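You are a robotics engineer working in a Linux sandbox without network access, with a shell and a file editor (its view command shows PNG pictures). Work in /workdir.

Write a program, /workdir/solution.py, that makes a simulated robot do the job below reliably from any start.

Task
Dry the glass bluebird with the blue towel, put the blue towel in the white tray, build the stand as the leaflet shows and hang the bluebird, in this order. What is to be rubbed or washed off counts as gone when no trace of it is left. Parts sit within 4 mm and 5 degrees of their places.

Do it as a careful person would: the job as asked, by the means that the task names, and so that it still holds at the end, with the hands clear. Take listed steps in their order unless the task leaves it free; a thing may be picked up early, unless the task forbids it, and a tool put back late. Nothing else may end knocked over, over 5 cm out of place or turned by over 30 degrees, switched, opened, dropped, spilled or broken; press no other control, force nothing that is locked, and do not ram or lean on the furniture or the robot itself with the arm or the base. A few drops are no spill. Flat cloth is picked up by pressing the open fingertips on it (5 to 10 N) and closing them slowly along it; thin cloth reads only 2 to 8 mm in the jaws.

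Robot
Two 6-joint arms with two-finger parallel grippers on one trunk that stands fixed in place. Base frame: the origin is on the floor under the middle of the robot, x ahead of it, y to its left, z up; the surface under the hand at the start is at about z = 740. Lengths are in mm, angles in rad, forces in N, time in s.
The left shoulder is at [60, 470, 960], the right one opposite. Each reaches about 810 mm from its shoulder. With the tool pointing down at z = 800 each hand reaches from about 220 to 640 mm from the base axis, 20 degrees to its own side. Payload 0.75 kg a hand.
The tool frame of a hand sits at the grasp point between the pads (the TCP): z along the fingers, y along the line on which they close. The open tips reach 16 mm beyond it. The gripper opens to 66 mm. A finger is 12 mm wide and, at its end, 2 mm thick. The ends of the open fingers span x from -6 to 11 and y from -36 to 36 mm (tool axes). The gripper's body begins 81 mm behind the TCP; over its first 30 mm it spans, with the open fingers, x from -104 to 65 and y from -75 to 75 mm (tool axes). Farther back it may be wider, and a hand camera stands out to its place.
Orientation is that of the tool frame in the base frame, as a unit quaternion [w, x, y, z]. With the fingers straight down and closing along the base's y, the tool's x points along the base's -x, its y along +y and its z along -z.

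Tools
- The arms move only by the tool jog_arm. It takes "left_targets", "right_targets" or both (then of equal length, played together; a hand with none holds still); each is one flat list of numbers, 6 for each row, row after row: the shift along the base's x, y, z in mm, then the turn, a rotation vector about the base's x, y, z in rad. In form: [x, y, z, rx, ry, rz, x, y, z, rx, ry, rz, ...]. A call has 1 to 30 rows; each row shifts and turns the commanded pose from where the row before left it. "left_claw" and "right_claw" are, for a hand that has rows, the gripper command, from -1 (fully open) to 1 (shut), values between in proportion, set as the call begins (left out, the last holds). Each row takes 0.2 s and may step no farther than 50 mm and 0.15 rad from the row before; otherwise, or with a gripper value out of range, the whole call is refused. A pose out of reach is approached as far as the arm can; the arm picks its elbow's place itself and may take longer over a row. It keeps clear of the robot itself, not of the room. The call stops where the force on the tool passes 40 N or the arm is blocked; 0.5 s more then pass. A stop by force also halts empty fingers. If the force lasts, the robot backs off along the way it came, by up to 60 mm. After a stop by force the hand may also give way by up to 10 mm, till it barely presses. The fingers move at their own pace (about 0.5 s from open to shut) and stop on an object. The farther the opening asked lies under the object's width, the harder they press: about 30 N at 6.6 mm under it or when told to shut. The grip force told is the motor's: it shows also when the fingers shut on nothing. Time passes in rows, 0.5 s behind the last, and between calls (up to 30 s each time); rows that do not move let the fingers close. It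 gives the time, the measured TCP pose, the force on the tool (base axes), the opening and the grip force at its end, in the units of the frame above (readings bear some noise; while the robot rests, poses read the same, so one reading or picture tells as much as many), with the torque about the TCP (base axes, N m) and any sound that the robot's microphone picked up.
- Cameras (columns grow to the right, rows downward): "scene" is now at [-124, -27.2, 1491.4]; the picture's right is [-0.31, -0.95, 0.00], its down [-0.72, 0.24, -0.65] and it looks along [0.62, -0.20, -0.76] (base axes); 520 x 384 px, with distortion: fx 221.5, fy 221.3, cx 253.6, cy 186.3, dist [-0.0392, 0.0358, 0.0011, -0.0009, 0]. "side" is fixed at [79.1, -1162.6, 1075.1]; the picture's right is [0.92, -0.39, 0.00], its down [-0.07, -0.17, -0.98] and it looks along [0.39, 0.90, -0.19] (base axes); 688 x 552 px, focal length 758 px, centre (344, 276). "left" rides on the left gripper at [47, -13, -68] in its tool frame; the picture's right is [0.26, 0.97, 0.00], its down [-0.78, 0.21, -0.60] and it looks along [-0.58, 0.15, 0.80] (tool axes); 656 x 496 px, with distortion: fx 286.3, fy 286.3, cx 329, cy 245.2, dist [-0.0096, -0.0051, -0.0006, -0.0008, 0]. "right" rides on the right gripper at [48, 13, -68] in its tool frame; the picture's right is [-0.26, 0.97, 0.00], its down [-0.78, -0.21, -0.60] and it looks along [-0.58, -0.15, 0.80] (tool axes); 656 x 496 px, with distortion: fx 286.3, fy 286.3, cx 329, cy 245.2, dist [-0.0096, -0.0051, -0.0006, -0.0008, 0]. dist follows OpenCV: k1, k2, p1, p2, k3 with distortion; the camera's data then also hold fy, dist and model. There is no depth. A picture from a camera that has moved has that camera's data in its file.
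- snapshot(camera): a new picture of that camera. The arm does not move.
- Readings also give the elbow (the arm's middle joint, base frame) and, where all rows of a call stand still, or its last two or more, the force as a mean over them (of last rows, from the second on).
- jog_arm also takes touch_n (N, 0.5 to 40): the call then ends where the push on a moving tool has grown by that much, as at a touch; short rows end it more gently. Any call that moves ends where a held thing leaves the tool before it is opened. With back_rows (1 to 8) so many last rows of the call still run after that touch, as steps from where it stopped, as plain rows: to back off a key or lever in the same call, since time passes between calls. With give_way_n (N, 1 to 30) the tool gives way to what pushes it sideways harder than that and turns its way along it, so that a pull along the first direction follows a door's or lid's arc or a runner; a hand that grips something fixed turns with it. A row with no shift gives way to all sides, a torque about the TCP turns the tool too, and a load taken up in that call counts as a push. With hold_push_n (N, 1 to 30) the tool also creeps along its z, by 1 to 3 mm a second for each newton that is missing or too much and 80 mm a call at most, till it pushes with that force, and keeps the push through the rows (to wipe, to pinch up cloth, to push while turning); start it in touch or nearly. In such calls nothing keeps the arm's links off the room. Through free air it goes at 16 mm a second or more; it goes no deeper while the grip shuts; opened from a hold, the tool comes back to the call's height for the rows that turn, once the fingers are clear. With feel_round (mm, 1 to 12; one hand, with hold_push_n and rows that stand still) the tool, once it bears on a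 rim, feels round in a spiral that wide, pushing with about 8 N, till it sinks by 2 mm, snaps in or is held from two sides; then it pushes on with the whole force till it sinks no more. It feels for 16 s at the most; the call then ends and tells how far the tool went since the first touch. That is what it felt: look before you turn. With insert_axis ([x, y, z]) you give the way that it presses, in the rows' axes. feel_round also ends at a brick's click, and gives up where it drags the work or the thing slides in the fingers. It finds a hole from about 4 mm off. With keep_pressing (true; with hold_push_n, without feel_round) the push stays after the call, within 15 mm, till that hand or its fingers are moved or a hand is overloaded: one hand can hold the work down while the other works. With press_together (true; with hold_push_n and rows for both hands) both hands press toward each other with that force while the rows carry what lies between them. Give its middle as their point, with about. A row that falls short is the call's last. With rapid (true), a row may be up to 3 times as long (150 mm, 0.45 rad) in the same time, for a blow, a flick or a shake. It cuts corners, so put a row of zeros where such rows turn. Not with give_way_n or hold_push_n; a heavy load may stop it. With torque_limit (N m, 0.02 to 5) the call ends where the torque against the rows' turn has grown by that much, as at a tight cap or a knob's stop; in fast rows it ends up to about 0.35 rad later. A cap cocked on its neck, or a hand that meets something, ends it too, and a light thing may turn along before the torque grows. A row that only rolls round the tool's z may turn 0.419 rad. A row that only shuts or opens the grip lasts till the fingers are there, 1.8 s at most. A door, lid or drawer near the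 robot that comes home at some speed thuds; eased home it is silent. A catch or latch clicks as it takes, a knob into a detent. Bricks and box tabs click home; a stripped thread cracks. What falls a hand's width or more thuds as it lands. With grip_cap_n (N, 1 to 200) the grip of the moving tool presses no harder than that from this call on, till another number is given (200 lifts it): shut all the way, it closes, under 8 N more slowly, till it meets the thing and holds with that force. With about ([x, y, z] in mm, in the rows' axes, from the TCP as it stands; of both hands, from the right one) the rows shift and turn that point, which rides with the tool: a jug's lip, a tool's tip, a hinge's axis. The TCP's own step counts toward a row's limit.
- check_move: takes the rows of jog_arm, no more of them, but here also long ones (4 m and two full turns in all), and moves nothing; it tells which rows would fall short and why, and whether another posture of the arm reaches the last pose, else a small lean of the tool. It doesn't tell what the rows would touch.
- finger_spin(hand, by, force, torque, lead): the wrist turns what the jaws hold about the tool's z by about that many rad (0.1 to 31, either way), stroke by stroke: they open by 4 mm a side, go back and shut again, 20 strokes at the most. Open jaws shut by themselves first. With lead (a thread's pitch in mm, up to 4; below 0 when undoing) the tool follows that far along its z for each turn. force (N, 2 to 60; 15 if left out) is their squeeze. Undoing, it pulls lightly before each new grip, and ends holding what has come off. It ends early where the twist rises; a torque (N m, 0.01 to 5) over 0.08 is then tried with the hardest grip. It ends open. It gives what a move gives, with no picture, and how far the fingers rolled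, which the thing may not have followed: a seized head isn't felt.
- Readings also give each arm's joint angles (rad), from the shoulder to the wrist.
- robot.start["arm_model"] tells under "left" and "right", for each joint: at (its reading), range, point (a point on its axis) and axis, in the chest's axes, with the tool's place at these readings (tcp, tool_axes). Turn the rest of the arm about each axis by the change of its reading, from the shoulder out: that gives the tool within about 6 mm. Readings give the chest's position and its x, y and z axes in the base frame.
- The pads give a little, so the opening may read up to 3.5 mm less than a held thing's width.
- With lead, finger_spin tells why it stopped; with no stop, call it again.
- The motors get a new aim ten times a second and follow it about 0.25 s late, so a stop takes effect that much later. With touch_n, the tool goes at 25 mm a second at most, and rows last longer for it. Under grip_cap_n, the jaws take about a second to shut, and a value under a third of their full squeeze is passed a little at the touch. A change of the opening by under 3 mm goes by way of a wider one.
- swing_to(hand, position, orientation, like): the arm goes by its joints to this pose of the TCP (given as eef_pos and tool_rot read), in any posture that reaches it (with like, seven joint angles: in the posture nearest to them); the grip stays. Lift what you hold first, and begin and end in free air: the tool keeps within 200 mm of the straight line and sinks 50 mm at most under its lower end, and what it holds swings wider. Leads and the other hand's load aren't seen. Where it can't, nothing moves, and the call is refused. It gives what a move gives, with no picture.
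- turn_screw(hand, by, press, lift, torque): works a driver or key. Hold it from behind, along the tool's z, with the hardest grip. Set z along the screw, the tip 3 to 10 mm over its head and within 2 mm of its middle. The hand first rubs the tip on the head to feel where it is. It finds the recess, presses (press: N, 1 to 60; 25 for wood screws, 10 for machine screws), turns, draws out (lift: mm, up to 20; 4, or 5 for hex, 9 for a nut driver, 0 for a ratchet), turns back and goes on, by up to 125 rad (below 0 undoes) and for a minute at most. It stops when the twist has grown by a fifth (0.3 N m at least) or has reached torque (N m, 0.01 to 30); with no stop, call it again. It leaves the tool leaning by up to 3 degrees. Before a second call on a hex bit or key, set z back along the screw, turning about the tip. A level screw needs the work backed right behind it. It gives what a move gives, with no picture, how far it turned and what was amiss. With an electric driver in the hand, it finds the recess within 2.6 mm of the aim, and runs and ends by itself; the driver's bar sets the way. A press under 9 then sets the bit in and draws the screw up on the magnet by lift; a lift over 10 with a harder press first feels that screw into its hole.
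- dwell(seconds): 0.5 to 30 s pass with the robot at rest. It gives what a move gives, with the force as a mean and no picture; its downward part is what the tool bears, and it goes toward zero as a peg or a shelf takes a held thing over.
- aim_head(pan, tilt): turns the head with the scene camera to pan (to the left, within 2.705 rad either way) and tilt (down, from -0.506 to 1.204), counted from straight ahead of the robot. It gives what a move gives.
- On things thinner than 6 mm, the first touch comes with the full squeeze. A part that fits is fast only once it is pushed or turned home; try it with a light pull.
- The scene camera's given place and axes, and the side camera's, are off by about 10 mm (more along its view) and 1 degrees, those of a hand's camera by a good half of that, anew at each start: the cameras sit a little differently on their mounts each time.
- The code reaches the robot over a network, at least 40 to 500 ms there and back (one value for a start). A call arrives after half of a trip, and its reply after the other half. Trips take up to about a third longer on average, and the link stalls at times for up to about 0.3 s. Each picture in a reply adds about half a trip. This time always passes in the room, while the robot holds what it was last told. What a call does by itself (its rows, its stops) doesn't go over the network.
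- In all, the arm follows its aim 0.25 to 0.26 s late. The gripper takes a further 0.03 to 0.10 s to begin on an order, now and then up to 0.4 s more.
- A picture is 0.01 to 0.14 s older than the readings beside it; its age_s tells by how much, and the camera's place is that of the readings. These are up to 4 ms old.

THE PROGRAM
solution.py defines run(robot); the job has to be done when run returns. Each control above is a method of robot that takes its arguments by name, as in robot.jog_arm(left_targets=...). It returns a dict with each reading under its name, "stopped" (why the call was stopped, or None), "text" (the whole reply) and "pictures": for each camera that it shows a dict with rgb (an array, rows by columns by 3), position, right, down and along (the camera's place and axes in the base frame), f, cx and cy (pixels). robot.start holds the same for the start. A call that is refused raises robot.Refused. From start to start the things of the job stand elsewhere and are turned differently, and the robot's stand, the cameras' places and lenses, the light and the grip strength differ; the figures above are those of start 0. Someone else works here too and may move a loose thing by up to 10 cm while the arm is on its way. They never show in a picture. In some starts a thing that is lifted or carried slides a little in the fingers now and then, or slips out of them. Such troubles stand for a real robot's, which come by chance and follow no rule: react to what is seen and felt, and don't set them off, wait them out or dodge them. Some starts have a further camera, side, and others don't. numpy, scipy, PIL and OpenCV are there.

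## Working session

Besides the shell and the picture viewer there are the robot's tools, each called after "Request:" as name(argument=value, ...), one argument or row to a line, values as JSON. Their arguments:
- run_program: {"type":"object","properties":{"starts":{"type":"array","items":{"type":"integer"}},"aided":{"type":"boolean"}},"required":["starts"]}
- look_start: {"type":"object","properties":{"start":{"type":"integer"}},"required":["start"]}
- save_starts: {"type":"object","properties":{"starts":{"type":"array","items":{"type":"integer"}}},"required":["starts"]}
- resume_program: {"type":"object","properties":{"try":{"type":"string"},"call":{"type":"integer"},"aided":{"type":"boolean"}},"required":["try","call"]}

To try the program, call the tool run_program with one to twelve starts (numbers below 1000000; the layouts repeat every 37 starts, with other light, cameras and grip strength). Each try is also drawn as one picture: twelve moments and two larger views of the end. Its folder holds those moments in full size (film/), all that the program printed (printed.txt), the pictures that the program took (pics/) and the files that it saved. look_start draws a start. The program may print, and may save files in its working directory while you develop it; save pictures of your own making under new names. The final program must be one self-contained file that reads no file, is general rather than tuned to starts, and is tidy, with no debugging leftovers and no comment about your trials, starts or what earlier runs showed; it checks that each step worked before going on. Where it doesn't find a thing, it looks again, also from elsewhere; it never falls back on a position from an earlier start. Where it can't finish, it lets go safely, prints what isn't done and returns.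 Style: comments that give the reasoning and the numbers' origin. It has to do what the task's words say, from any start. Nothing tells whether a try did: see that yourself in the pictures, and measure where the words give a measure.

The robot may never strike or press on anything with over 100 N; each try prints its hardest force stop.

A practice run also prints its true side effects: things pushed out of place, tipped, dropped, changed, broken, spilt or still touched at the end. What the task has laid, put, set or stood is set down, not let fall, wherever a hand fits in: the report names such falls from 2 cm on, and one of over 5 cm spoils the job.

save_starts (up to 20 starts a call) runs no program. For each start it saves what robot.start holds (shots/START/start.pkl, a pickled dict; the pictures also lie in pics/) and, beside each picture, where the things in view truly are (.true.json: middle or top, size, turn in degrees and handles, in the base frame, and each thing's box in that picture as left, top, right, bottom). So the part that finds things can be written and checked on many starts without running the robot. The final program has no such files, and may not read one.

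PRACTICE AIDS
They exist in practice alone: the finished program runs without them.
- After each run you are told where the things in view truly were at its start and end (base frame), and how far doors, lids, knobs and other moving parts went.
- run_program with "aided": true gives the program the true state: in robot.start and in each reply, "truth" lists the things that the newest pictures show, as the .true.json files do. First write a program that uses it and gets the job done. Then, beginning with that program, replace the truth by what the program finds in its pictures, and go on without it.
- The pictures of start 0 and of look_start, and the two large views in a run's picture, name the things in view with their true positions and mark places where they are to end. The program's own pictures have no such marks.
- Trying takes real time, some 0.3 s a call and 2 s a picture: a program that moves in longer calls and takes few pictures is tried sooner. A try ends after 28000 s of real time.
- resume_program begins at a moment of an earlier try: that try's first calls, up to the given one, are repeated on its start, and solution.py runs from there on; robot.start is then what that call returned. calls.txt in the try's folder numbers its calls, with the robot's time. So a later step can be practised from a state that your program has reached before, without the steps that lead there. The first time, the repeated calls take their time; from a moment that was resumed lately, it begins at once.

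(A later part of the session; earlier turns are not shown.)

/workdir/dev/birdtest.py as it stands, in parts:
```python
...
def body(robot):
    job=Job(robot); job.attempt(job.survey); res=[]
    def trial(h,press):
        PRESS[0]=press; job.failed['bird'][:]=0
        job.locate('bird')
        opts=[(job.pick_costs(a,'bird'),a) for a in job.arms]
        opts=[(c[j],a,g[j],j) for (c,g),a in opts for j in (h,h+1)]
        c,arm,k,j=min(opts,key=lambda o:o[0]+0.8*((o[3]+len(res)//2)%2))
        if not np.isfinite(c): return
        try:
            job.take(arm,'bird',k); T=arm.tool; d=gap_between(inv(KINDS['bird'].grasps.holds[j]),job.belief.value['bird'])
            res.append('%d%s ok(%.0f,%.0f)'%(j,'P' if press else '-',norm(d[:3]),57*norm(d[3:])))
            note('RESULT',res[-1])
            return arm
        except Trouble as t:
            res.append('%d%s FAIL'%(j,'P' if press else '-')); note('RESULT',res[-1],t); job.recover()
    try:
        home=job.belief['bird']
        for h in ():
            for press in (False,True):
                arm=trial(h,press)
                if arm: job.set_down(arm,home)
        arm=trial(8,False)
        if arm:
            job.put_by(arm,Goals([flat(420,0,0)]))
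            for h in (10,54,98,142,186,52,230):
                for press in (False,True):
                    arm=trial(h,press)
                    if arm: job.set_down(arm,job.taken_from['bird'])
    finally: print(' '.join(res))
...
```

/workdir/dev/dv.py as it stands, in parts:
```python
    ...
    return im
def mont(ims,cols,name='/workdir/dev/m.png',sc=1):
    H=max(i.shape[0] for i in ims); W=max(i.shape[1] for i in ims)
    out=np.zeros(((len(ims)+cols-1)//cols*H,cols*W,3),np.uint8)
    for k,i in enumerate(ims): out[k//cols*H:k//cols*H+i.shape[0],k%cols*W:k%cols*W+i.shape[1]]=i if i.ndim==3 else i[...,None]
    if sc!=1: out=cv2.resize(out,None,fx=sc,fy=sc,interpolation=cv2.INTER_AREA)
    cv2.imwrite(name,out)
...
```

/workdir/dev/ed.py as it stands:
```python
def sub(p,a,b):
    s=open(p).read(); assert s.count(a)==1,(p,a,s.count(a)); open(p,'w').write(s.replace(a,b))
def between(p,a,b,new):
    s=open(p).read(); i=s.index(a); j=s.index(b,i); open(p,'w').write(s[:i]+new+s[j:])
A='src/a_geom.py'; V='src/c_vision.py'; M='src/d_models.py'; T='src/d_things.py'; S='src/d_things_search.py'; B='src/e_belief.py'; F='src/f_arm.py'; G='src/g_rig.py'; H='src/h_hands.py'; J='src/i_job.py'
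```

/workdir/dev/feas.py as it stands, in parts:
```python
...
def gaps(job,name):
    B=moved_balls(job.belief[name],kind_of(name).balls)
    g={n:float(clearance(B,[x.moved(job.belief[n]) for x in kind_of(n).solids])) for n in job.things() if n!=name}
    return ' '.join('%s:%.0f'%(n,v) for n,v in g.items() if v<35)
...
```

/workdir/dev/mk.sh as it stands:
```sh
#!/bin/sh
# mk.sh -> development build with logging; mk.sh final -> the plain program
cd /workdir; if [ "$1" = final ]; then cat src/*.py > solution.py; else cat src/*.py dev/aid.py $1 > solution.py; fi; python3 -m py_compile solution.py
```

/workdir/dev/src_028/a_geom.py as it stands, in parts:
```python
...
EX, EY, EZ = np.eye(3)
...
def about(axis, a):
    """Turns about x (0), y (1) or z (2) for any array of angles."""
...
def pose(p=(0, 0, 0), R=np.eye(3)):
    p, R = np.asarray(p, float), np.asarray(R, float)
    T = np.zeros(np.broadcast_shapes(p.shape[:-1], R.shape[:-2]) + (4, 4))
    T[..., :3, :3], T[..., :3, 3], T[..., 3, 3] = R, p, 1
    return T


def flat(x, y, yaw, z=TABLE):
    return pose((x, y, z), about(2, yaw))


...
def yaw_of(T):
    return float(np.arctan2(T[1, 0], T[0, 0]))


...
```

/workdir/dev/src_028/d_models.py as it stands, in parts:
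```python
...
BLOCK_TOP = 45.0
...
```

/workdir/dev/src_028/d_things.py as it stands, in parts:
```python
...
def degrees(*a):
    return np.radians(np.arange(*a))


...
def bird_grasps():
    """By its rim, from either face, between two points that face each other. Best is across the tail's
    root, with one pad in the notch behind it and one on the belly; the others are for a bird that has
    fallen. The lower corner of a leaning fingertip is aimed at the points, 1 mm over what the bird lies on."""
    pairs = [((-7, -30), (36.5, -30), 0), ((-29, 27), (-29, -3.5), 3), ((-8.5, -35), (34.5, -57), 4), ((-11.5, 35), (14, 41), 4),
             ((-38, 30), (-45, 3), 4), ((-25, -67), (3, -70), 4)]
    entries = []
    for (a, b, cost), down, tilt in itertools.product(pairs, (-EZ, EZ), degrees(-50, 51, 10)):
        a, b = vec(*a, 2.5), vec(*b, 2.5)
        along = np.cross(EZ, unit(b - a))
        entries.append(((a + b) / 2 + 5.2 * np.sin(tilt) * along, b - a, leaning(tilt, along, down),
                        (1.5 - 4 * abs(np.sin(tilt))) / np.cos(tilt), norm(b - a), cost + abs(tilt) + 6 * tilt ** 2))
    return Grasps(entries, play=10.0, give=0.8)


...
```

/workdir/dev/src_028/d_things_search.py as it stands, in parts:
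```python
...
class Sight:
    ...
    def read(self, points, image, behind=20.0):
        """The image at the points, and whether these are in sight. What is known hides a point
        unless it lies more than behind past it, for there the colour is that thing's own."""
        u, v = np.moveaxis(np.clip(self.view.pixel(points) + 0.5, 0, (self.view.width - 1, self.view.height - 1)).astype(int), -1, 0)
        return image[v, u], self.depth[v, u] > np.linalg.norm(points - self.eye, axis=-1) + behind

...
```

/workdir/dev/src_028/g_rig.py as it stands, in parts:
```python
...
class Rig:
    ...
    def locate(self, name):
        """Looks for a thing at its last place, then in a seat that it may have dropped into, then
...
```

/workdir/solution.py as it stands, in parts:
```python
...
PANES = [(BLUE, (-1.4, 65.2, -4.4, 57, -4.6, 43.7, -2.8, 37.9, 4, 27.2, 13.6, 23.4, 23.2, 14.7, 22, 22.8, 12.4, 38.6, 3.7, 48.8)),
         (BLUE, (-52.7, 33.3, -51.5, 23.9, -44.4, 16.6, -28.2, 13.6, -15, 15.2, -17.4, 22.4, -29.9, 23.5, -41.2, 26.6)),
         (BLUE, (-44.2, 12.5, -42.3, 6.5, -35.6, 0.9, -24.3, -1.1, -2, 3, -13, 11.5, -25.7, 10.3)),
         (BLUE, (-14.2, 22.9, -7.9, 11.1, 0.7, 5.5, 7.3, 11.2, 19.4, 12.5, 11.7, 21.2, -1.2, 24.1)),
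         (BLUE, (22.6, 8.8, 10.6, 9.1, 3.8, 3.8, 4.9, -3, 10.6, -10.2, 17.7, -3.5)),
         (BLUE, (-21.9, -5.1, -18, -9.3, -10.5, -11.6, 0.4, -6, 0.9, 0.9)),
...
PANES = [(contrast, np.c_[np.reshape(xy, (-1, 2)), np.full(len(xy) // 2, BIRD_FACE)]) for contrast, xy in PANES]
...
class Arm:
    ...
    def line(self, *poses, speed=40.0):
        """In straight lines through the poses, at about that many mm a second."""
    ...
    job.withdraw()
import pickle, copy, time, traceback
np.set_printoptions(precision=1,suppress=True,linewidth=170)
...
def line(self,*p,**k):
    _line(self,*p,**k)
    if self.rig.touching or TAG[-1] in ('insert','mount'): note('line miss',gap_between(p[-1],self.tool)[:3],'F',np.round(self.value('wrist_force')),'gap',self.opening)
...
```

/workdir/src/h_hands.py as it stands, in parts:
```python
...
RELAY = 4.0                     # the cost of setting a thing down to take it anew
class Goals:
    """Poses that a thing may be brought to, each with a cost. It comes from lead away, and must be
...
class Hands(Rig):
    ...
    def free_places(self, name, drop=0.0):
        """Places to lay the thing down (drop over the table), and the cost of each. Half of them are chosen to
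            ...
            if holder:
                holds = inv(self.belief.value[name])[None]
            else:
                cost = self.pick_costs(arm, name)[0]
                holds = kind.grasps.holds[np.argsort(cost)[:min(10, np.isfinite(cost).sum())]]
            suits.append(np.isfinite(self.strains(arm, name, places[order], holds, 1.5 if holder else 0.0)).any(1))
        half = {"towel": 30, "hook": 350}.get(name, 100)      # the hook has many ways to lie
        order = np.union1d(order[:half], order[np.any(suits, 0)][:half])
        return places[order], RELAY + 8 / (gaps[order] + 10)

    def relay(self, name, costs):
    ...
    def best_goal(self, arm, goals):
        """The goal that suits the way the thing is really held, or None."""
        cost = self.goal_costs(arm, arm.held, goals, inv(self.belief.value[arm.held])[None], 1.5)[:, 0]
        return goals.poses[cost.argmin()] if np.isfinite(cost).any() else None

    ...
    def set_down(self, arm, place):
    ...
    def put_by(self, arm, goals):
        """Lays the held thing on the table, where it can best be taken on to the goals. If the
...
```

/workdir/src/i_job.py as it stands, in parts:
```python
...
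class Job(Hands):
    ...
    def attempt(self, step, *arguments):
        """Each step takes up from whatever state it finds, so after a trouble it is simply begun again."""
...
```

Request:
run_program(
  starts=[286,236,289,192],
)

```text
start 286: the program ran to its end; ended at 85 s after 50 calls; force stops 0; side effects: bb bird is still touched; picture: runs/031_start286/film.png
truly, at the start (base frame, mm): blue towel middle [383.0, 50.0, 748.0], its own corners [[316.0, 131.0, 746.0], [316.0, -32.0, 750.0], [455.0, -20.0, 748.0], [455.0, 121.0, 755.0]], 83% lying open; glass bluebird middle [491.0, 220.0, 787.0], turned -90.0 degrees; dish top [380.0, -246.0, 744.0], turned -86.0 degrees; slate stand base middle [571.0, 39.0, 757.0], turned -68.0 degrees; brass upright middle [595.0, -180.0, 847.0], turned -90.0 degrees; brass upright middle [595.0, -230.0, 847.0], turned -90.0 degrees; oak cross bar middle [732.0, -371.0, 748.0], turned -95.0 degrees; brass hook middle [503.0, -320.0, 746.0], turned -36.0 degrees; mailer left outer wall middle [440.0, -764.0, 741.0], turned to -0.0 degrees (shut 90.0, open 0.0); mailer left wall top middle [440.0, -723.0, 741.0], turned to 0.0 degrees (shut 90.0, open 0.0); mailer left front ear middle [345.0, -778.0, 741.0], turned to -0.0 degrees (shut 90.0, open 0.0); mailer left inner wall middle [440.0, -683.0, 741.0], turned to 0.0 degrees (shut 90.0, open 0.0); mailer left back ear middle [535.0, -778.0, 741.0], turned to 0.0 degrees (shut 90.0, open 0.0); mailer middle [440.0, -900.0, 741.0], turned -90.0 degrees; mailer front wall middle [344.0, -900.0, 741.0], turned to -0.0 degrees (shut 90.0, open 0.0); mailer back wall middle [537.0, -900.0, 741.0], turned to -0.0 degrees (shut 90.0, open 0.0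)
truly, at the end (base frame, mm): blue towel middle [383.0, 50.0, 748.0], its own corners [[316.0, 131.0, 746.0], [316.0, -32.0, 750.0], [455.0, -20.0, 748.0], [455.0, 121.0, 755.0]], 83% lying open; glass bluebird middle [486.0, 223.0, 824.0], turned -88.0 degrees; dish top [380.0, -246.0, 744.0], turned -86.0 degrees; slate stand base middle [571.0, 39.0, 757.0], turned -68.0 degrees; brass upright middle [595.0, -180.0, 847.0], turned -90.0 degrees; brass upright middle [595.0, -230.0, 847.0], turned -90.0 degrees; oak cross bar middle [732.0, -371.0, 748.0], turned -95.0 degrees; brass hook middle [503.0, -320.0, 746.0], turned -36.0 degrees; white tray middle [380.0, -246.0, 752.0], turned -86.0 degrees; buffer middle [560.0, -555.0, 748.0], turned -90.0 degrees; wax pot middle [470.0, -555.0, 748.0], turned -90.0 degrees; heart case middle [375.0, -555.0, 748.0], turned -90.0 degrees; bluebird stand leaflet middle [812.0, 69.0, 873.0], turned -87.0 degrees; mailer left inner wall middle [440.0, -683.0, 741.0], turned to 0.0 degrees (shut 90.0, open 0.0); mailer left wall top middle [440.0, -723.0, 741.0], turned to 0.0 degrees (shut 90.0, open 0.0)
truly, parts that move: mailer left outer wall turns from 90 (shut) to 0 (open) degrees: -0 at the start, -0 to -0 on the way, -0 at the end; mailer left wall top turns from 90 (shut) to 0 (open) degrees: 0 at the start, 0 to 0 on the way, 0 at the end; mailer left front ear turns from 90 (shut) to 0 (open) degrees: -0 at the start, -0 to -0 on the way, -0 at the end; mailer left inner wall turns from 90 (shut) to 0 (open) degrees: 0 at the start, 0 to 0 on the way, 0 at the end; mailer left back ear turns from 90 (shut) to 0 (open) degrees: 0 at the start, 0 to 0 on the way, 0 at the end; mailer front wall turns from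 90 (shut) to 0 (open) degrees: -0 at the start, -0 to -0 on the way, -0 at the end; mailer back wall turns from 90 (shut) to 0 (open) degrees: -0 at the start, -0 to -0 on the way, -0 at the end
8- ok(3,2)
Traceback (most recent call last):
  File "solution.py", line 2842, in run
    try: _run(robot)
         ~~~~^^^^^^^
  File "solution.py", line 2893, in body
    job.put_by(arm,Goals([flat(420,0,0)]))
    ~~~~~~~~~~^^^^^^^^^^^^^^^^^^^^^^^^^^^^
  File "solution.py", line 2815, in g
    try: r=f(self,*a,**k)
           ~^^^^^^^^^^^^^
  File "solution.py", line 2297, in put_by
    raise Trouble("there is no free place for the %s" % name)
<run_path>.Trouble: there is no free place for the bird
clock 84.6 looks 20

start 236: the program ran to its end; ended at 100 s after 52 calls; force stops 0; side effects: bb bird is still touched; picture: runs/031_start236/film.png
truly, at the start (base frame, mm): blue towel middle [333.0, -50.0, 748.0], its own corners [[266.0, 31.0, 746.0], [266.0, -132.0, 750.0], [405.0, -121.0, 748.0], [405.0, 21.0, 755.0]], 83% lying open; glass bluebird middle [441.0, 120.0, 787.0], turned -90.0 degrees; dish top [345.0, -330.0, 744.0], turned -93.0 degrees; slate stand base middle [528.0, -53.0, 757.0], turned -68.0 degrees; brass upright middle [545.0, -280.0, 847.0], turned -90.0 degrees; brass upright middle [545.0, -330.0, 847.0], turned -90.0 degrees; oak cross bar middle [496.0, -368.0, 748.0], turned -90.0 degrees; brass hook middle [550.0, -242.0, 746.0], turned -98.0 degrees; heart case middle [325.0, -655.0, 748.0], turned -90.0 degrees; mailer left inner wall middle [390.0, -783.0, 741.0], turned to 0.0 degrees (shut 90.0, open 0.0); mailer left wall top middle [390.0, -823.0, 741.0], turned to 0.0 degrees (shut 90.0, open 0.0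); mailer left front ear middle [294.0, -879.0, 741.0], turned to -0.0 degrees (shut 90.0, open 0.0); mailer left outer wall middle [390.0, -864.0, 741.0], turned to -0.0 degrees (shut 90.0, open 0.0); wax pot middle [420.0, -655.0, 748.0], turned -90.0 degrees; mailer left back ear middle [485.0, -879.0, 741.0], turned to 0.0 degrees (shut 90.0, open 0.0); buffer middle [510.0, -655.0, 748.0], turned -90.0 degrees
truly, at the end (base frame, mm): blue towel middle [333.0, -50.0, 748.0], its own corners [[266.0, 31.0, 746.0], [266.0, -132.0, 750.0], [405.0, -121.0, 748.0], [405.0, 21.0, 755.0]], 83% lying open; glass bluebird middle [436.0, 126.0, 826.0], turned -87.0 degrees; dish top [345.0, -330.0, 744.0], turned -93.0 degrees; slate stand base middle [528.0, -53.0, 757.0], turned -68.0 degrees; brass upright middle [545.0, -280.0, 847.0], turned -90.0 degrees; brass upright middle [545.0, -330.0, 847.0], turned -90.0 degrees; oak cross bar middle [496.0, -368.0, 748.0], turned -90.0 degrees; brass hook middle [550.0, -242.0, 746.0], turned -98.0 degrees; heart case middle [325.0, -655.0, 748.0], turned -90.0 degrees; wax pot middle [420.0, -655.0, 748.0], turned -90.0 degrees; white tray middle [345.0, -330.0, 752.0], turned -93.0 degrees; buffer middle [510.0, -655.0, 748.0], turned -90.0 degrees; mailer left inner wall middle [390.0, -783.0, 741.0], turned to 0.0 degrees (shut 90.0, open 0.0); bluebird stand leaflet middle [770.0, -80.0, 873.0], turned -96.0 degrees; mailer left wall top middle [390.0, -823.0, 741.0], turned to 0.0 degrees (shut 90.0, open 0.0); mailer left front ear middle [294.0, -879.0, 741.0], turned to -0.0 degrees (shut 90.0, open 0.0)
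truly, parts that move: mailer left inner wall turns from 90 (shut) to 0 (open) degrees: 0 at the start, 0 to 0 on the way, 0 at the end; mailer left wall top turns from 90 (shut) to 0 (open) degrees: 0 at the start, 0 to 0 on the way, 0 at the end; mailer left front ear turns from 90 (shut) to 0 (open) degrees: -0 at the start, -0 to -0 on the way, -0 at the end; mailer left outer wall turns from 90 (shut) to 0 (open) degrees: -0 at the start, -0 to -0 on the way, -0 at the end; mailer left back ear turns from 90 (shut) to 0 (open) degrees: 0 at the start, 0 to 0 on the way, 0 at the end; light switch rocker turns from -7 (shut) to 7 (open) degrees: 7 at the start, 7 to 7 on the way, 7 at the end
8- ok(2,3)
Traceback (most recent call last):
  File "solution.py", line 2842, in run
    try: _run(robot)
         ~~~~^^^^^^^
  File "solution.py", line 2893, in body
    job.put_by(arm,Goals([flat(420,0,0)]))
    ~~~~~~~~~~^^^^^^^^^^^^^^^^^^^^^^^^^^^^
  File "solution.py", line 2815, in g
    try: r=f(self,*a,**k)
           ~^^^^^^^^^^^^^
  File "solution.py", line 2297, in put_by
    raise Trouble("there is no free place for the %s" % name)
<run_path>.Trouble: there is no free place for the bird
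clock 99.4 looks 20

start 289: the program ran to its end; ended at 108 s after 53 calls; force stops 0; side effects: bb bird is still touched; picture: runs/031_start289/film.png
truly, at the start (base frame, mm): blue towel middle [333.0, 0.0, 748.0], its own corners [[266.0, 81.0, 746.0], [266.0, -82.0, 750.0], [405.0, -71.0, 748.0], [405.0, 71.0, 755.0]], 83% lying open; glass bluebird middle [441.0, 170.0, 787.0], turned -90.0 degrees; dish top [394.0, -360.0, 744.0], turned 79.0 degrees; slate stand base middle [484.0, -87.0, 757.0], turned 77.0 degrees; brass upright middle [545.0, -230.0, 847.0], turned -90.0 degrees; brass upright middle [545.0, -280.0, 847.0], turned -90.0 degrees; oak cross bar middle [667.0, -319.0, 748.0], turned -41.0 degrees; brass hook middle [644.0, -328.0, 746.0], turned -156.0 degrees; white tray middle [394.0, -360.0, 752.0], turned 79.0 degrees; bluebird stand leaflet middle [716.0, 9.0, 873.0], turned -99.0 degrees; wax pot middle [420.0, -605.0, 748.0], turned -90.0 degrees; heart case middle [325.0, -605.0, 748.0], turned -90.0 degrees; buffer middle [510.0, -605.0, 748.0], turned -90.0 degrees
truly, at the end (base frame, mm): blue towel middle [333.0, 0.0, 748.0], its own corners [[266.0, 81.0, 746.0], [266.0, -82.0, 750.0], [405.0, -71.0, 748.0], [405.0, 71.0, 755.0]], 83% lying open; glass bluebird middle [438.0, 171.0, 825.0], turned -86.0 degrees; dish top [394.0, -360.0, 744.0], turned 79.0 degrees; slate stand base middle [484.0, -87.0, 757.0], turned 77.0 degrees; brass upright middle [545.0, -230.0, 847.0], turned -90.0 degrees; brass upright middle [545.0, -280.0, 847.0], turned -90.0 degrees; oak cross bar middle [667.0, -319.0, 748.0], turned -41.0 degrees; brass hook middle [644.0, -328.0, 746.0], turned -156.0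 degrees; buffer middle [510.0, -605.0, 748.0], turned -90.0 degrees; white tray middle [394.0, -360.0, 752.0], turned 79.0 degrees; wax pot middle [420.0, -605.0, 748.0], turned -90.0 degrees; bluebird stand leaflet middle [716.0, 9.0, 873.0], turned -99.0 degrees; heart case middle [325.0, -605.0, 748.0], turned -90.0 degrees; mailer left inner wall middle [390.0, -733.0, 741.0], turned to 0.0 degrees (shut 90.0, open 0.0); mailer left wall top middle [390.0, -773.0, 741.0], turned to 0.0 degrees (shut 90.0, open 0.0); mailer left lid wing middle [581.0, -835.0, 741.0], turned to 0.0 degrees (shut 90.0, open 0.0)
truly, parts that move: mailer left inner wall turns from 90 (shut) to 0 (open) degrees: 0 at the start, 0 to 0 on the way, 0 at the end; mailer left wall top turns from 90 (shut) to 0 (open) degrees: 0 at the start, 0 to 0 on the way, 0 at the end; mailer left front ear turns from 90 (shut) to 0 (open) degrees: -0 at the start, -0 to -0 on the way, -0 at the end; mailer left outer wall turns from 90 (shut) to 0 (open) degrees: -0 at the start, -0 to -0 on the way, -0 at the end; mailer left back ear turns from 90 (shut) to 0 (open) degrees: 0 at the start, 0 to 0 on the way, 0 at the end; mailer left lid wing turns from 90 (shut) to 0 (open) degrees: 0 at the start, 0 to 0 on the way, 0 at the end
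8- ok(3,4)
Traceback (most recent call last):
  File "solution.py", line 2842, in run
    try: _run(robot)
         ~~~~^^^^^^^
  File "solution.py", line 2893, in body
    job.put_by(arm,Goals([flat(420,0,0)]))
    ~~~~~~~~~~^^^^^^^^^^^^^^^^^^^^^^^^^^^^
  File "solution.py", line 2815, in g
    try: r=f(self,*a,**k)
           ~^^^^^^^^^^^^^
  File "solution.py", line 2297, in put_by
    raise Trouble("there is no free place for the %s" % name)
<run_path>.Trouble: there is no free place for the bird
clock 107.9 looks 20

start 192: the program ran to its end; ended at 108 s after 54 calls; force stops 0; side effects: bb bird is still touched; picture: runs/031_start192/film.png
truly, at the start (base frame, mm): blue towel middle [383.0, 0.0, 748.0], its own corners [[316.0, 81.0, 746.0], [316.0, -82.0, 750.0], [455.0, -70.0, 748.0], [455.0, 71.0, 755.0]], 83% lying open; glass bluebird middle [491.0, 170.0, 787.0], turned -90.0 degrees; dish top [387.0, -297.0, 744.0], turned -77.0 degrees; slate stand base middle [536.0, -29.0, 757.0], turned -78.0 degrees; brass upright middle [595.0, -230.0, 847.0], turned -90.0 degrees; brass upright middle [595.0, -280.0, 847.0], turned -90.0 degrees; oak cross bar middle [533.0, -296.0, 748.0], turned -79.0 degrees; brass hook middle [638.0, -356.0, 765.0], turned -95.0 degrees; mailer left front ear middle [345.0, -828.0, 741.0], turned to -0.0 degrees (shut 90.0, open 0.0); mailer left inner wall middle [440.0, -733.0, 741.0], turned to 0.0 degrees (shut 90.0, open 0.0); heart case middle [375.0, -605.0, 748.0], turned -90.0 degrees; mailer left wall top middle [440.0, -773.0, 741.0], turned to 0.0 degrees (shut 90.0, open 0.0); mailer left outer wall middle [440.0, -814.0, 741.0], turned to -0.0 degrees (shut 90.0, open 0.0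); wax pot middle [470.0, -605.0, 748.0], turned -90.0 degrees; mailer front wall middle [344.0, -950.0, 741.0], turned to -0.0 degrees (shut 90.0, open 0.0); mailer left back ear middle [535.0, -828.0, 741.0], turned to 0.0 degrees (shut 90.0, open 0.0)
truly, at the end (base frame, mm): blue towel middle [383.0, 0.0, 748.0], its own corners [[316.0, 81.0, 746.0], [316.0, -82.0, 750.0], [455.0, -70.0, 748.0], [455.0, 71.0, 755.0]], 83% lying open; glass bluebird middle [487.0, 171.0, 826.0], turned -87.0 degrees; dish top [387.0, -297.0, 744.0], turned -77.0 degrees; slate stand base middle [536.0, -29.0, 757.0], turned -78.0 degrees; brass upright middle [595.0, -230.0, 847.0], turned -90.0 degrees; brass upright middle [595.0, -280.0, 847.0], turned -90.0 degrees; oak cross bar middle [533.0, -296.0, 748.0], turned -79.0 degrees; brass hook middle [638.0, -356.0, 765.0], turned -95.0 degrees; white tray middle [387.0, -297.0, 752.0], turned -77.0 degrees; buffer middle [560.0, -605.0, 748.0], turned -90.0 degrees; wax pot middle [470.0, -605.0, 748.0], turned -90.0 degrees; heart case middle [375.0, -605.0, 748.0], turned -90.0 degrees; bluebird stand leaflet middle [775.0, 5.0, 873.0], turned -82.0 degrees; mailer left inner wall middle [440.0, -733.0, 741.0], turned to 0.0 degrees (shut 90.0, open 0.0); mailer left back ear middle [535.0, -828.0, 741.0], turned to 0.0 degrees (shut 90.0, open 0.0); mailer left outer wall middle [440.0, -814.0, 741.0], turned to -0.0 degrees (shut 90.0, open 0.0)
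truly, parts that move: mailer left front ear turns from 90 (shut) to 0 (open) degrees: -0 at the start, -0 to -0 on the way, -0 at the end; mailer left inner wall turns from 90 (shut) to 0 (open) degrees: 0 at the start, 0 to 0 on the way, 0 at the end; mailer left wall top turns from 90 (shut) to 0 (open) degrees: 0 at the start, 0 to 0 on the way, 0 at the end; mailer left outer wall turns from 90 (shut) to 0 (open) degrees: -0 at the start, -0 to -0 on the way, -0 at the end; mailer front wall turns from 90 (shut) to 0 (open) degrees: -0 at the start, -0 to -0 on the way, -0 at the end; mailer left back ear turns from 90 (shut) to 0 (open) degrees: 0 at the start, 0 to 0 on the way, 0 at the end; mailer left lid wing turns from 90 (shut) to 0 (open) degrees: 0 at the start, 0 to 0 on the way, 0 at the end
8- ok(2,3)
Traceback (most recent call last):
  File "solution.py", line 2842, in run
    try: _run(robot)
         ~~~~^^^^^^^
  File "solution.py", line 2893, in body
    job.put_by(arm,Goals([flat(420,0,0)]))
    ~~~~~~~~~~^^^^^^^^^^^^^^^^^^^^^^^^^^^^
  File "solution.py", line 2815, in g
    try: r=f(self,*a,**k)
           ~^^^^^^^^^^^^^
  File "solution.py", line 2297, in put_by
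    raise Trouble("there is no free place for the %s" % name)
<run_path>.Trouble: there is no free place for the bird
clock 108.0 looks 21
```

```bash
cd /workdir && python3 - <<'EOF'
exec(open('dev/ed.py').read())
sub(H,'''        return places[order], RELAY + 8 / (gaps[order] + 10)
''','''        places, fees = places[order], RELAY + 8 / (gaps[order] + 10)
        if name == "bird":      # the table may be too full for it, but there is its block
            turns = np.repeat(degrees(-180, 180, 30), len(kind.rests))
            on_block = self.belief["block"] @ pose((BLOCK_TOP + drop) * EZ, about(2, turns)) @ np.resize(kind.rests, (len(turns), 4, 4))
            places, fees = np.concatenate([places, on_block]), np.r_[fees, RELAY + 0.2 * np.abs(turns)]
        return places, fees
''')
sub(T,'cost + abs(tilt) + 6 * tilt ** 2','cost + abs(tilt) + 9 * tilt ** 2')
sub('dev/birdtest.py',"        arm=trial(8,False)\n","        job.attempt(job.stow_towel); arm=trial(8,False); job.put_by(arm,Goals([flat(420,0,0)])); job.locate('bird'); print('bird',job.belief['bird'][:3,3],yaw_of(job.belief['bird']))\n        arm=trial(8,False)\n")
sub('dev/birdtest.py',"job.put_by(arm,Goals([flat(420,0,0)]))\n            for","P,c=job.free_places('bird'); k=P[:,2,3]<760; print('table places',k.sum()); pl=job.best_goal(arm,Goals(P[k],c[k])); job.set_down(arm,pl if pl is not None else flat(385,job.belief['block'][1,3]-160,-1.57))\n            for")
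EOF
sh dev/mk.sh dev/birdtest.py
```

```text
(no output)
```

Request:
run_program(
  starts=[286,236,289,192],
)

```text
start 286: the program ran to its end; ended at 712 s after 450 calls; force stops 1, the hardest at 40 N; side effects: none; picture: runs/032_start286/film.png
truly, at the start (base frame, mm): blue towel middle [383.0, 50.0, 748.0], its own corners [[316.0, 131.0, 746.0], [316.0, -32.0, 750.0], [455.0, -20.0, 748.0], [455.0, 121.0, 755.0]], 83% lying open; glass bluebird middle [491.0, 220.0, 787.0], turned -90.0 degrees; dish top [380.0, -246.0, 744.0], turned -86.0 degrees; slate stand base middle [571.0, 39.0, 757.0], turned -68.0 degrees; brass upright middle [595.0, -180.0, 847.0], turned -90.0 degrees; brass upright middle [595.0, -230.0, 847.0], turned -90.0 degrees; oak cross bar middle [732.0, -371.0, 748.0], turned -95.0 degrees; brass hook middle [503.0, -320.0, 746.0], turned -36.0 degrees; mailer left outer wall middle [440.0, -764.0, 741.0], turned to -0.0 degrees (shut 90.0, open 0.0); mailer left wall top middle [440.0, -723.0, 741.0], turned to 0.0 degrees (shut 90.0, open 0.0); mailer left front ear middle [345.0, -778.0, 741.0], turned to -0.0 degrees (shut 90.0, open 0.0); mailer left inner wall middle [440.0, -683.0, 741.0], turned to 0.0 degrees (shut 90.0, open 0.0); mailer left back ear middle [535.0, -778.0, 741.0], turned to 0.0 degrees (shut 90.0, open 0.0); mailer middle [440.0, -900.0, 741.0], turned -90.0 degrees; mailer front wall middle [344.0, -900.0, 741.0], turned to -0.0 degrees (shut 90.0, open 0.0); mailer back wall middle [537.0, -900.0, 741.0], turned to -0.0 degrees (shut 90.0, open 0.0)
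truly, at the end (base frame, mm): blue towel middle [381.0, -243.0, 758.0], its own corners [[440.0, -306.0, 760.0], [442.0, -170.0, 774.0], [314.0, -189.0, 755.0], [347.0, -273.0, 809.0]], 55% lying open; glass bluebird middle [350.0, -5.0, 742.0], turned 148.0 degrees; dish top [380.0, -246.0, 744.0], turned -86.0 degrees; slate stand base middle [571.0, 39.0, 757.0], turned -68.0 degrees; brass upright middle [595.0, -180.0, 847.0], turned -90.0 degrees; brass upright middle [595.0, -230.0, 847.0], turned -90.0 degrees; oak cross bar middle [732.0, -371.0, 748.0], turned -95.0 degrees; brass hook middle [503.0, -320.0, 746.0], turned -36.0 degrees; white tray middle [380.0, -246.0, 752.0], turned -86.0 degrees; bluebird stand leaflet middle [812.0, 69.0, 873.0], turned -87.0 degrees
truly, parts that move: mailer left outer wall turns from 90 (shut) to 0 (open) degrees: -0 at the start, -0 to -0 on the way, -0 at the end; mailer left wall top turns from 90 (shut) to 0 (open) degrees: 0 at the start, 0 to 0 on the way, 0 at the end; mailer left front ear turns from 90 (shut) to 0 (open) degrees: -0 at the start, -0 to -0 on the way, -0 at the end; mailer left inner wall turns from 90 (shut) to 0 (open) degrees: 0 at the start, 0 to 0 on the way, 0 at the end; mailer left back ear turns from 90 (shut) to 0 (open) degrees: 0 at the start, 0 to 0 on the way, 0 at the end; mailer front wall turns from 90 (shut) to 0 (open) degrees: -0 at the start, -0 to -0 on the way, -0 at the end; mailer back wall turns from 90 (shut) to 0 (open) degrees: -0 at the start, -0 to -0 on the way, -0 at the end
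bird [363.4  24.7 740. ] 0.16064845122049073
table places 158
8- ok(2,3) 8- ok(2,3) 11- ok(1,2) 11P ok(2,2) 54- ok(9,17) 54P FAIL 99- ok(2,1) 99P ok(1,1) 142- ok(9,15) 142P ok(12,22) 187- FAIL 187P FAIL 52- ok(9,16) 52P ok(9,17) 231- FAIL 231P FAIL
clock 712.0 looks 107

start 236: the program ran to its end; ended at 626 s after 391 calls; force stops 0; side effects: none; picture: runs/032_start236/film.png
truly, at the start (base frame, mm): blue towel middle [333.0, -50.0, 748.0], its own corners [[266.0, 31.0, 746.0], [266.0, -132.0, 750.0], [405.0, -121.0, 748.0], [405.0, 21.0, 755.0]], 83% lying open; glass bluebird middle [441.0, 120.0, 787.0], turned -90.0 degrees; dish top [345.0, -330.0, 744.0], turned -93.0 degrees; slate stand base middle [528.0, -53.0, 757.0], turned -68.0 degrees; brass upright middle [545.0, -280.0, 847.0], turned -90.0 degrees; brass upright middle [545.0, -330.0, 847.0], turned -90.0 degrees; oak cross bar middle [496.0, -368.0, 748.0], turned -90.0 degrees; brass hook middle [550.0, -242.0, 746.0], turned -98.0 degrees; heart case middle [325.0, -655.0, 748.0], turned -90.0 degrees; mailer left inner wall middle [390.0, -783.0, 741.0], turned to 0.0 degrees (shut 90.0, open 0.0); mailer left wall top middle [390.0, -823.0, 741.0], turned to 0.0 degrees (shut 90.0, open 0.0); mailer left front ear middle [294.0, -879.0, 741.0], turned to -0.0 degrees (shut 90.0, open 0.0); mailer left outer wall middle [390.0, -864.0, 741.0], turned to -0.0 degrees (shut 90.0, open 0.0); wax pot middle [420.0, -655.0, 748.0], turned -90.0 degrees; mailer left back ear middle [485.0, -879.0, 741.0], turned to 0.0 degrees (shut 90.0, open 0.0); buffer middle [510.0, -655.0, 748.0], turned -90.0 degrees
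truly, at the end (base frame, mm): blue towel middle [344.0, -330.0, 755.0], its own corners [[284.0, -262.0, 765.0], [274.0, -390.0, 756.0], [404.0, -400.0, 752.0], [417.0, -276.0, 759.0]], 61% lying open; glass bluebird middle [380.0, 13.0, 742.0], turned 101.0 degrees; dish top [345.0, -330.0, 744.0], turned -93.0 degrees; slate stand base middle [533.0, -51.0, 757.0], turned -71.0 degrees; brass upright middle [545.0, -280.0, 847.0], turned -90.0 degrees; brass upright middle [545.0, -330.0, 847.0], turned -90.0 degrees; oak cross bar middle [496.0, -368.0, 748.0], turned -90.0 degrees; brass hook middle [550.0, -242.0, 746.0], turned -98.0 degrees; heart case middle [325.0, -655.0, 748.0], turned -90.0 degrees; wax pot middle [420.0, -655.0, 748.0], turned -90.0 degrees; white tray middle [345.0, -330.0, 752.0], turned -93.0 degrees; buffer middle [510.0, -655.0, 748.0], turned -90.0 degrees; mailer left inner wall middle [390.0, -783.0, 741.0], turned to 0.0 degrees (shut 90.0, open 0.0); mailer left wall top middle [390.0, -823.0, 741.0], turned to 0.0 degrees (shut 90.0, open 0.0); bluebird stand leaflet middle [770.0, -80.0, 873.0], turned -96.0 degrees; mailer left front ear middle [294.0, -879.0, 741.0], turned to -0.0 degrees (shut 90.0, open 0.0)
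truly, parts that move: mailer left inner wall turns from 90 (shut) to 0 (open) degrees: 0 at the start, 0 to 0 on the way, 0 at the end; mailer left wall top turns from 90 (shut) to 0 (open) degrees: 0 at the start, 0 to 0 on the way, 0 at the end; mailer left front ear turns from 90 (shut) to 0 (open) degrees: -0 at the start, -0 to -0 on the way, -0 at the end; mailer left outer wall turns from 90 (shut) to 0 (open) degrees: -0 at the start, -0 to -0 on the way, -0 at the end; mailer left back ear turns from 90 (shut) to 0 (open) degrees: 0 at the start, 0 to 0 on the way, 0 at the end; light switch rocker turns from -7 (shut) to 7 (open) degrees: 7 at the start, 7 to 7 on the way, 7 at the end
bird [320.9  11.  740. ] 0.7024068813591987
table places 169
8- ok(3,3) 8- ok(3,3) 11- ok(1,2) 11P ok(1,2) 54- FAIL 55P ok(9,16) 99- ok(2,1) 99P ok(1,1) 142- FAIL 142P FAIL 187- FAIL 187P FAIL 52- ok(9,17) 52P ok(9,17)
clock 625.9 looks 96

start 289: the program ran to its end; ended at 760 s after 444 calls; force stops 0; side effects: none; picture: runs/032_start289/film.png
truly, at the start (base frame, mm): blue towel middle [333.0, 0.0, 748.0], its own corners [[266.0, 81.0, 746.0], [266.0, -82.0, 750.0], [405.0, -71.0, 748.0], [405.0, 71.0, 755.0]], 83% lying open; glass bluebird middle [441.0, 170.0, 787.0], turned -90.0 degrees; dish top [394.0, -360.0, 744.0], turned 79.0 degrees; slate stand base middle [484.0, -87.0, 757.0], turned 77.0 degrees; brass upright middle [545.0, -230.0, 847.0], turned -90.0 degrees; brass upright middle [545.0, -280.0, 847.0], turned -90.0 degrees; oak cross bar middle [667.0, -319.0, 748.0], turned -41.0 degrees; brass hook middle [644.0, -328.0, 746.0], turned -156.0 degrees; white tray middle [394.0, -360.0, 752.0], turned 79.0 degrees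; bluebird stand leaflet middle [716.0, 9.0, 873.0], turned -99.0 degrees; wax pot middle [420.0, -605.0, 748.0], turned -90.0 degrees; heart case middle [325.0, -605.0, 748.0], turned -90.0 degrees; buffer middle [510.0, -605.0, 748.0], turned -90.0 degrees
truly, at the end (base frame, mm): blue towel middle [390.0, -361.0, 755.0], its own corners [[352.0, -271.0, 761.0], [312.0, -424.0, 761.0], [450.0, -435.0, 746.0], [466.0, -322.0, 775.0]], 69% lying open; glass bluebird middle [348.0, 68.0, 742.0], turned 62.0 degrees; dish top [394.0, -360.0, 744.0], turned 79.0 degrees; slate stand base middle [484.0, -87.0, 757.0], turned 77.0 degrees; brass upright middle [545.0, -230.0, 847.0], turned -90.0 degrees; brass upright middle [545.0, -280.0, 847.0], turned -90.0 degrees; oak cross bar middle [667.0, -319.0, 748.0], turned -41.0 degrees; brass hook middle [644.0, -328.0, 746.0], turned -156.0 degrees; heart case middle [325.0, -605.0, 748.0], turned -90.0 degrees; bluebird stand leaflet middle [716.0, 9.0, 873.0], turned -99.0 degrees; wax pot middle [420.0, -605.0, 748.0], turned -90.0 degrees; mailer left inner wall middle [390.0, -733.0, 741.0], turned to 0.0 degrees (shut 90.0, open 0.0); buffer middle [510.0, -605.0, 748.0], turned -90.0 degrees; white tray middle [394.0, -360.0, 752.0], turned 79.0 degrees; mailer left wall top middle [390.0, -773.0, 741.0], turned to 0.0 degrees (shut 90.0, open 0.0); mailer left front ear middle [294.0, -829.0, 741.0], turned to -0.0 degrees (shut 90.0, open 0.0)
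truly, parts that move: mailer left inner wall turns from 90 (shut) to 0 (open) degrees: 0 at the start, 0 to 0 on the way, 0 at the end; mailer left wall top turns from 90 (shut) to 0 (open) degrees: 0 at the start, 0 to 0 on the way, 0 at the end; mailer left front ear turns from 90 (shut) to 0 (open) degrees: -0 at the start, -0 to -0 on the way, -0 at the end; mailer left outer wall turns from 90 (shut) to 0 (open) degrees: -0 at the start, -0 to -0 on the way, -0 at the end; mailer left back ear turns from 90 (shut) to 0 (open) degrees: 0 at the start, 0 to 0 on the way, 0 at the end; mailer left lid wing turns from 90 (shut) to 0 (open) degrees: 0 at the start, 0 to 0 on the way, 0 at the end; light switch rocker turns from -7 (shut) to 7 (open) degrees: 7 at the start, 7 to 7 on the way, 7 at the end
bird [440.5 167.6 785. ] -1.5877397309982297
table places 115
8- ok(3,4) 8- ok(3,3) 11- ok(2,1) 10P ok(2,2) 54- ok(8,16) 54P ok(9,16) 99- ok(2,1) 99P ok(2,1) 142- FAIL 142P FAIL 187- FAIL 187P FAIL 52- ok(7,14) 52P ok(9,17) 231- FAIL 231P FAIL
clock 759.7 looks 107

start 192: the program ran to its end; ended at 211 s after 106 calls; force stops 0; side effects: none; picture: runs/032_start192/film.png
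truly, at the start (base frame, mm): blue towel middle [383.0, 0.0, 748.0], its own corners [[316.0, 81.0, 746.0], [316.0, -82.0, 750.0], [455.0, -70.0, 748.0], [455.0, 71.0, 755.0]], 83% lying open; glass bluebird middle [491.0, 170.0, 787.0], turned -90.0 degrees; dish top [387.0, -297.0, 744.0], turned -77.0 degrees; slate stand base middle [536.0, -29.0, 757.0], turned -78.0 degrees; brass upright middle [595.0, -230.0, 847.0], turned -90.0 degrees; brass upright middle [595.0, -280.0, 847.0], turned -90.0 degrees; oak cross bar middle [533.0, -296.0, 748.0], turned -79.0 degrees; brass hook middle [638.0, -356.0, 765.0], turned -95.0 degrees; mailer left front ear middle [345.0, -828.0, 741.0], turned to -0.0 degrees (shut 90.0, open 0.0); mailer left inner wall middle [440.0, -733.0, 741.0], turned to 0.0 degrees (shut 90.0, open 0.0); heart case middle [375.0, -605.0, 748.0], turned -90.0 degrees; mailer left wall top middle [440.0, -773.0, 741.0], turned to 0.0 degrees (shut 90.0, open 0.0); mailer left outer wall middle [440.0, -814.0, 741.0], turned to -0.0 degrees (shut 90.0, open 0.0); wax pot middle [470.0, -605.0, 748.0], turned -90.0 degrees; mailer front wall middle [344.0, -950.0, 741.0], turned to -0.0 degrees (shut 90.0, open 0.0); mailer left back ear middle [535.0, -828.0, 741.0], turned to 0.0 degrees (shut 90.0, open 0.0)
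truly, at the end (base frame, mm): blue towel middle [385.0, -296.0, 755.0], its own corners [[460.0, -343.0, 747.0], [431.0, -205.0, 759.0], [304.0, -249.0, 747.0], [341.0, -384.0, 766.0]], 69% lying open; glass bluebird middle [321.0, 90.0, 742.0], turned 2.0 degrees; dish top [387.0, -297.0, 744.0], turned -77.0 degrees; slate stand base middle [536.0, -29.0, 757.0], turned -78.0 degrees; brass upright middle [595.0, -230.0, 847.0], turned -90.0 degrees; brass upright middle [595.0, -280.0, 847.0], turned -90.0 degrees; oak cross bar middle [533.0, -296.0, 748.0], turned -79.0 degrees; brass hook middle [638.0, -356.0, 765.0], turned -95.0 degrees; white tray middle [387.0, -297.0, 752.0], turned -77.0 degrees; bluebird stand leaflet middle [775.0, 5.0, 873.0], turned -82.0 degrees
truly, parts that move: mailer left front ear turns from 90 (shut) to 0 (open) degrees: -0 at the start, -0 to -0 on the way, -0 at the end; mailer left inner wall turns from 90 (shut) to 0 (open) degrees: 0 at the start, 0 to 0 on the way, 0 at the end; mailer left wall top turns from 90 (shut) to 0 (open) degrees: 0 at the start, 0 to 0 on the way, 0 at the end; mailer left outer wall turns from 90 (shut) to 0 (open) degrees: -0 at the start, -0 to -0 on the way, -0 at the end; mailer front wall turns from 90 (shut) to 0 (open) degrees: -0 at the start, -0 to -0 on the way, -0 at the end; mailer left back ear turns from 90 (shut) to 0 (open) degrees: 0 at the start, 0 to 0 on the way, 0 at the end; mailer left lid wing turns from 90 (shut) to 0 (open) degrees: 0 at the start, 0 to 0 on the way, 0 at the end
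bird [361.   40.9 740. ] -0.004047242841949957
8- ok(2,3) 8- FAIL
clock 210.7 looks 30
```

```bash
cd /workdir; grep -h "RESULT.*FAIL" runs/032*/trace.txt runs/030*/trace.txt | cut -c10-130; grep -B8 "force" runs/032_start286/trace.txt | grep -B9 -A2 "TROUBLE.*\(force\|40\)" | cut -c1-200 | tail -14; grep -h -A1 "press moved" runs/030*/trace.txt | cut -c1-100 | head -30; tail -14 runs/032_start192/trace.txt | cut -c1-170
```

```text
 RESULT 8- FAIL the bird is not where it was
 RESULT 54- FAIL the bird has been moved
 RESULT 142- FAIL the jaws read 28.1 mm on the bird
 RESULT 142P FAIL the jaws read 28.2 mm on the bird
 RESULT 187- FAIL the bird slipped out of the right hand
 RESULT 187P FAIL the jaws read 19.1 mm on the bird
 RESULT 54P FAIL the jaws read 0.0 mm on the bird
 RESULT 187- FAIL the jaws read 0.0 mm on the bird
 RESULT 187P FAIL the bird is not where it was
 RESULT 231- FAIL the jaws read 0.0 mm on the bird
 RESULT 231P FAIL the left arm was stopped: stopped in row 1 (left hand): the force on the tool passed its limit at 40 N 
 RESULT 142- FAIL the jaws read 28.3 mm on the bird
 RESULT 142P FAIL the jaws read 28.4 mm on the bird
 RESULT 187- FAIL the bird did not sit in the jaws as it should
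 RESULT 187P FAIL the bird slipped out of the left hand
 RESULT 231- FAIL the jaws read 0.0 mm on the bird
 RESULT 231P FAIL the jaws read 0.1 mm on the bird
 RESULT 15- FAIL the jaws read 0.0 mm on the bird
 RESULT 6- FAIL the jaws read 0.1 mm on the bird
 RESULT 5- FAIL the bird slipped out of the left hand
 RESULT 7- FAIL the left arm was stopped: stopped in row 1 (left hand): the held thing left the tool; the commanded pose 
 RESULT 5- FAIL the bird slipped out of the left hand
 RESULT 5P FAIL the bird slipped out of the left hand
  694 105   NOFIT bird 0.87/197/2 d1.5/0.0
  694 105   NOFIT bird 0.86/197/0 d3.2/0.5
  694 105   fit bird 0.87/197/2 d1.5/0.0
  696 106   NOFIT bird 0.93/197/0 d0.0/0.0
  696 106   NOFIT bird 0.94/197/0 d1.9/1.0
  696 106   fit bird 0.93/197/0 d0.0/0.0
  700 107   fit bird 0.98/198/0 d0.1/0.0
  705 107   press moved [-0. -0.  0.] F [-8. 12. 20.]
  706 107   REPLY clock: 706.0 left_eef_pos: [391.8, 42.1, 759.5] left_tool_rot: [0.002, 0.904, 0.426, 0.017] left_wrist_force: [0.6, -1.2, 2.2] left_mean force: [-7.54, 10.3, 20.7] left_wrist_torque:
  706 107   TROUBLE the left arm was stopped: stopped in row 1 (left hand): the force on the tool passed its limit at 40 N (the readings are from after the stop); the commanded pose is now the measure
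  706 107 RESULT 231P FAIL the left arm was stopped: stopped in row 1 (left hand): the force on the tool passed its limit at 40 N (the readings are from after the stop); the commanded pose is now the 
  122  25   press moved [-0.9  0.7  0.2] F [-9.  4.  8.]
  125  25   line miss [-0.3  0.6 -2.8] F [ 2. -1. -8.] gap 44.5
--
  198  37   press moved [-0.6  0.9 -0.9] F [-4.  3.  7.]
  199  37   jaws moved [ 0.7  1.8 -0. ]
--
  135  25   press moved [-1.5  1.7 -2.1] F [-10.   9.   6.]
  138  25   line miss [-1.7  0.8 -2.5] F [ 1. -2. -8.] gap 44.5
--
  210  39   press moved [-1.4  1.4 -2. ] F [ 1. -2.  6.]
  211  39   jaws moved [-0.9 -1.4  0.3]
--
  286  51   press moved [ 0.2  0.  -0.1] F [ 2. -1.  7.]
  289  51   line miss [-1.3  0.5 -4.5] F [ 2. -2. -8.] gap 44.5
--
  108  25   press moved [0.1 0.2 0. ] F [ 2. -1.  8.]
  111  25   line miss [-2.9  1.7 -6.2] F [ 1. -0. -9.] gap 44.7
--
  186  36   press moved [ 0.2  0.2 -0.1] F [13. -8.  8.]
  189  36   line miss [-0.8  0.5 -2.8] F [ 4. -4. -7.] gap 43.8
--
  249  48   press moved [-0.4  0.1 -0.3] F [ 1. -1.  7.]
  252  48   line miss [ 0.2 -1.1 -0.3] F [ 1. -0. -9.] gap 44.3
--
  309  58   press moved [-0.6  1.3 -1.8] F [12. -6.  6.]
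  312  58   line miss [ 0.5  0.2 -1.8] F [ 4. -2. -8.] gap 44.2
--
  130  25   press moved [-0.1  1.8 -0.9] F [1. 0. 7.]
  132  25   jaws moved [-2.  -3.5  0.1]
--
  186  27       fit_hold L .
  186  27         fit bird 0.94/193/0 d0.2/0.2
  190  27     line miss [ 0.7 -0.   2.7] F [-10.  11.   5.] gap 44.3
  190  27     let_go L (361,41,740;-0) .
  194  27       line miss [-2.   2.4 -6.6] F [ 10. -13.  -7.] gap 52.4
  194  27 locate bird
  198  28   fit bird 0.95/246/0 d0.4/0.1
  198  28 locate bird
  202  29   fit bird 0.97/246/1 d0.4/0.1
  202  29 take L bird 16
  208  30   NOFIT bird 0.04/202/1 d0.4/0.0
  208  30   TROUBLE the bird is not where it was
  208  30 RESULT 8- FAIL the bird is not where it was
  208  30 recover
```

```bash
cd /workdir && python3 - <<'EOF'
exec(open('solution.py').read().split('import pickle')[0])
S=5
im=np.full((185*S,130*S,3),255,np.uint8)
def px(p): return (int((p[0]+65)*S),int((90-p[1])*S))
for c,k in PANES: cv2.polylines(im,[np.array([px(p) for p in k])],True,(200,200,200),int(7*S))
for c,k in PANES: cv2.fillPoly(im,[np.array([px(p) for p in k])],(200,120,60))
pairs = [((-7, -30), (36.5, -30), 0), ((-29, 27), (-29, -3.5), 3), ((-8.5, -35), (34.5, -57), 4), ((-11.5, 35), (14, 41), 4),
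             ((-38, 30), (-45, 3), 4), ((-25, -67), (3, -70), 4)]
for i,(a,b,_) in enumerate(pairs): cv2.line(im,px(a),px(b),(0,0,255),2); cv2.putText(im,str(i),px(a),0,.8,(0,120,0),2)
for x in range(-60,61,20): cv2.line(im,px((x,-95)),px((x,90)),(0,0,0),1); cv2.putText(im,str(x),px((x,-90)),0,.5,(0,0,0))
for y in range(-80,81,20): cv2.line(im,px((-65,y)),px((65,y)),(0,0,0),1); cv2.putText(im,str(y),px((-65,y)),0,.5,(0,0,0))
cv2.imwrite('dev/m.png',im)
EOF
```

```text
(no output)
```

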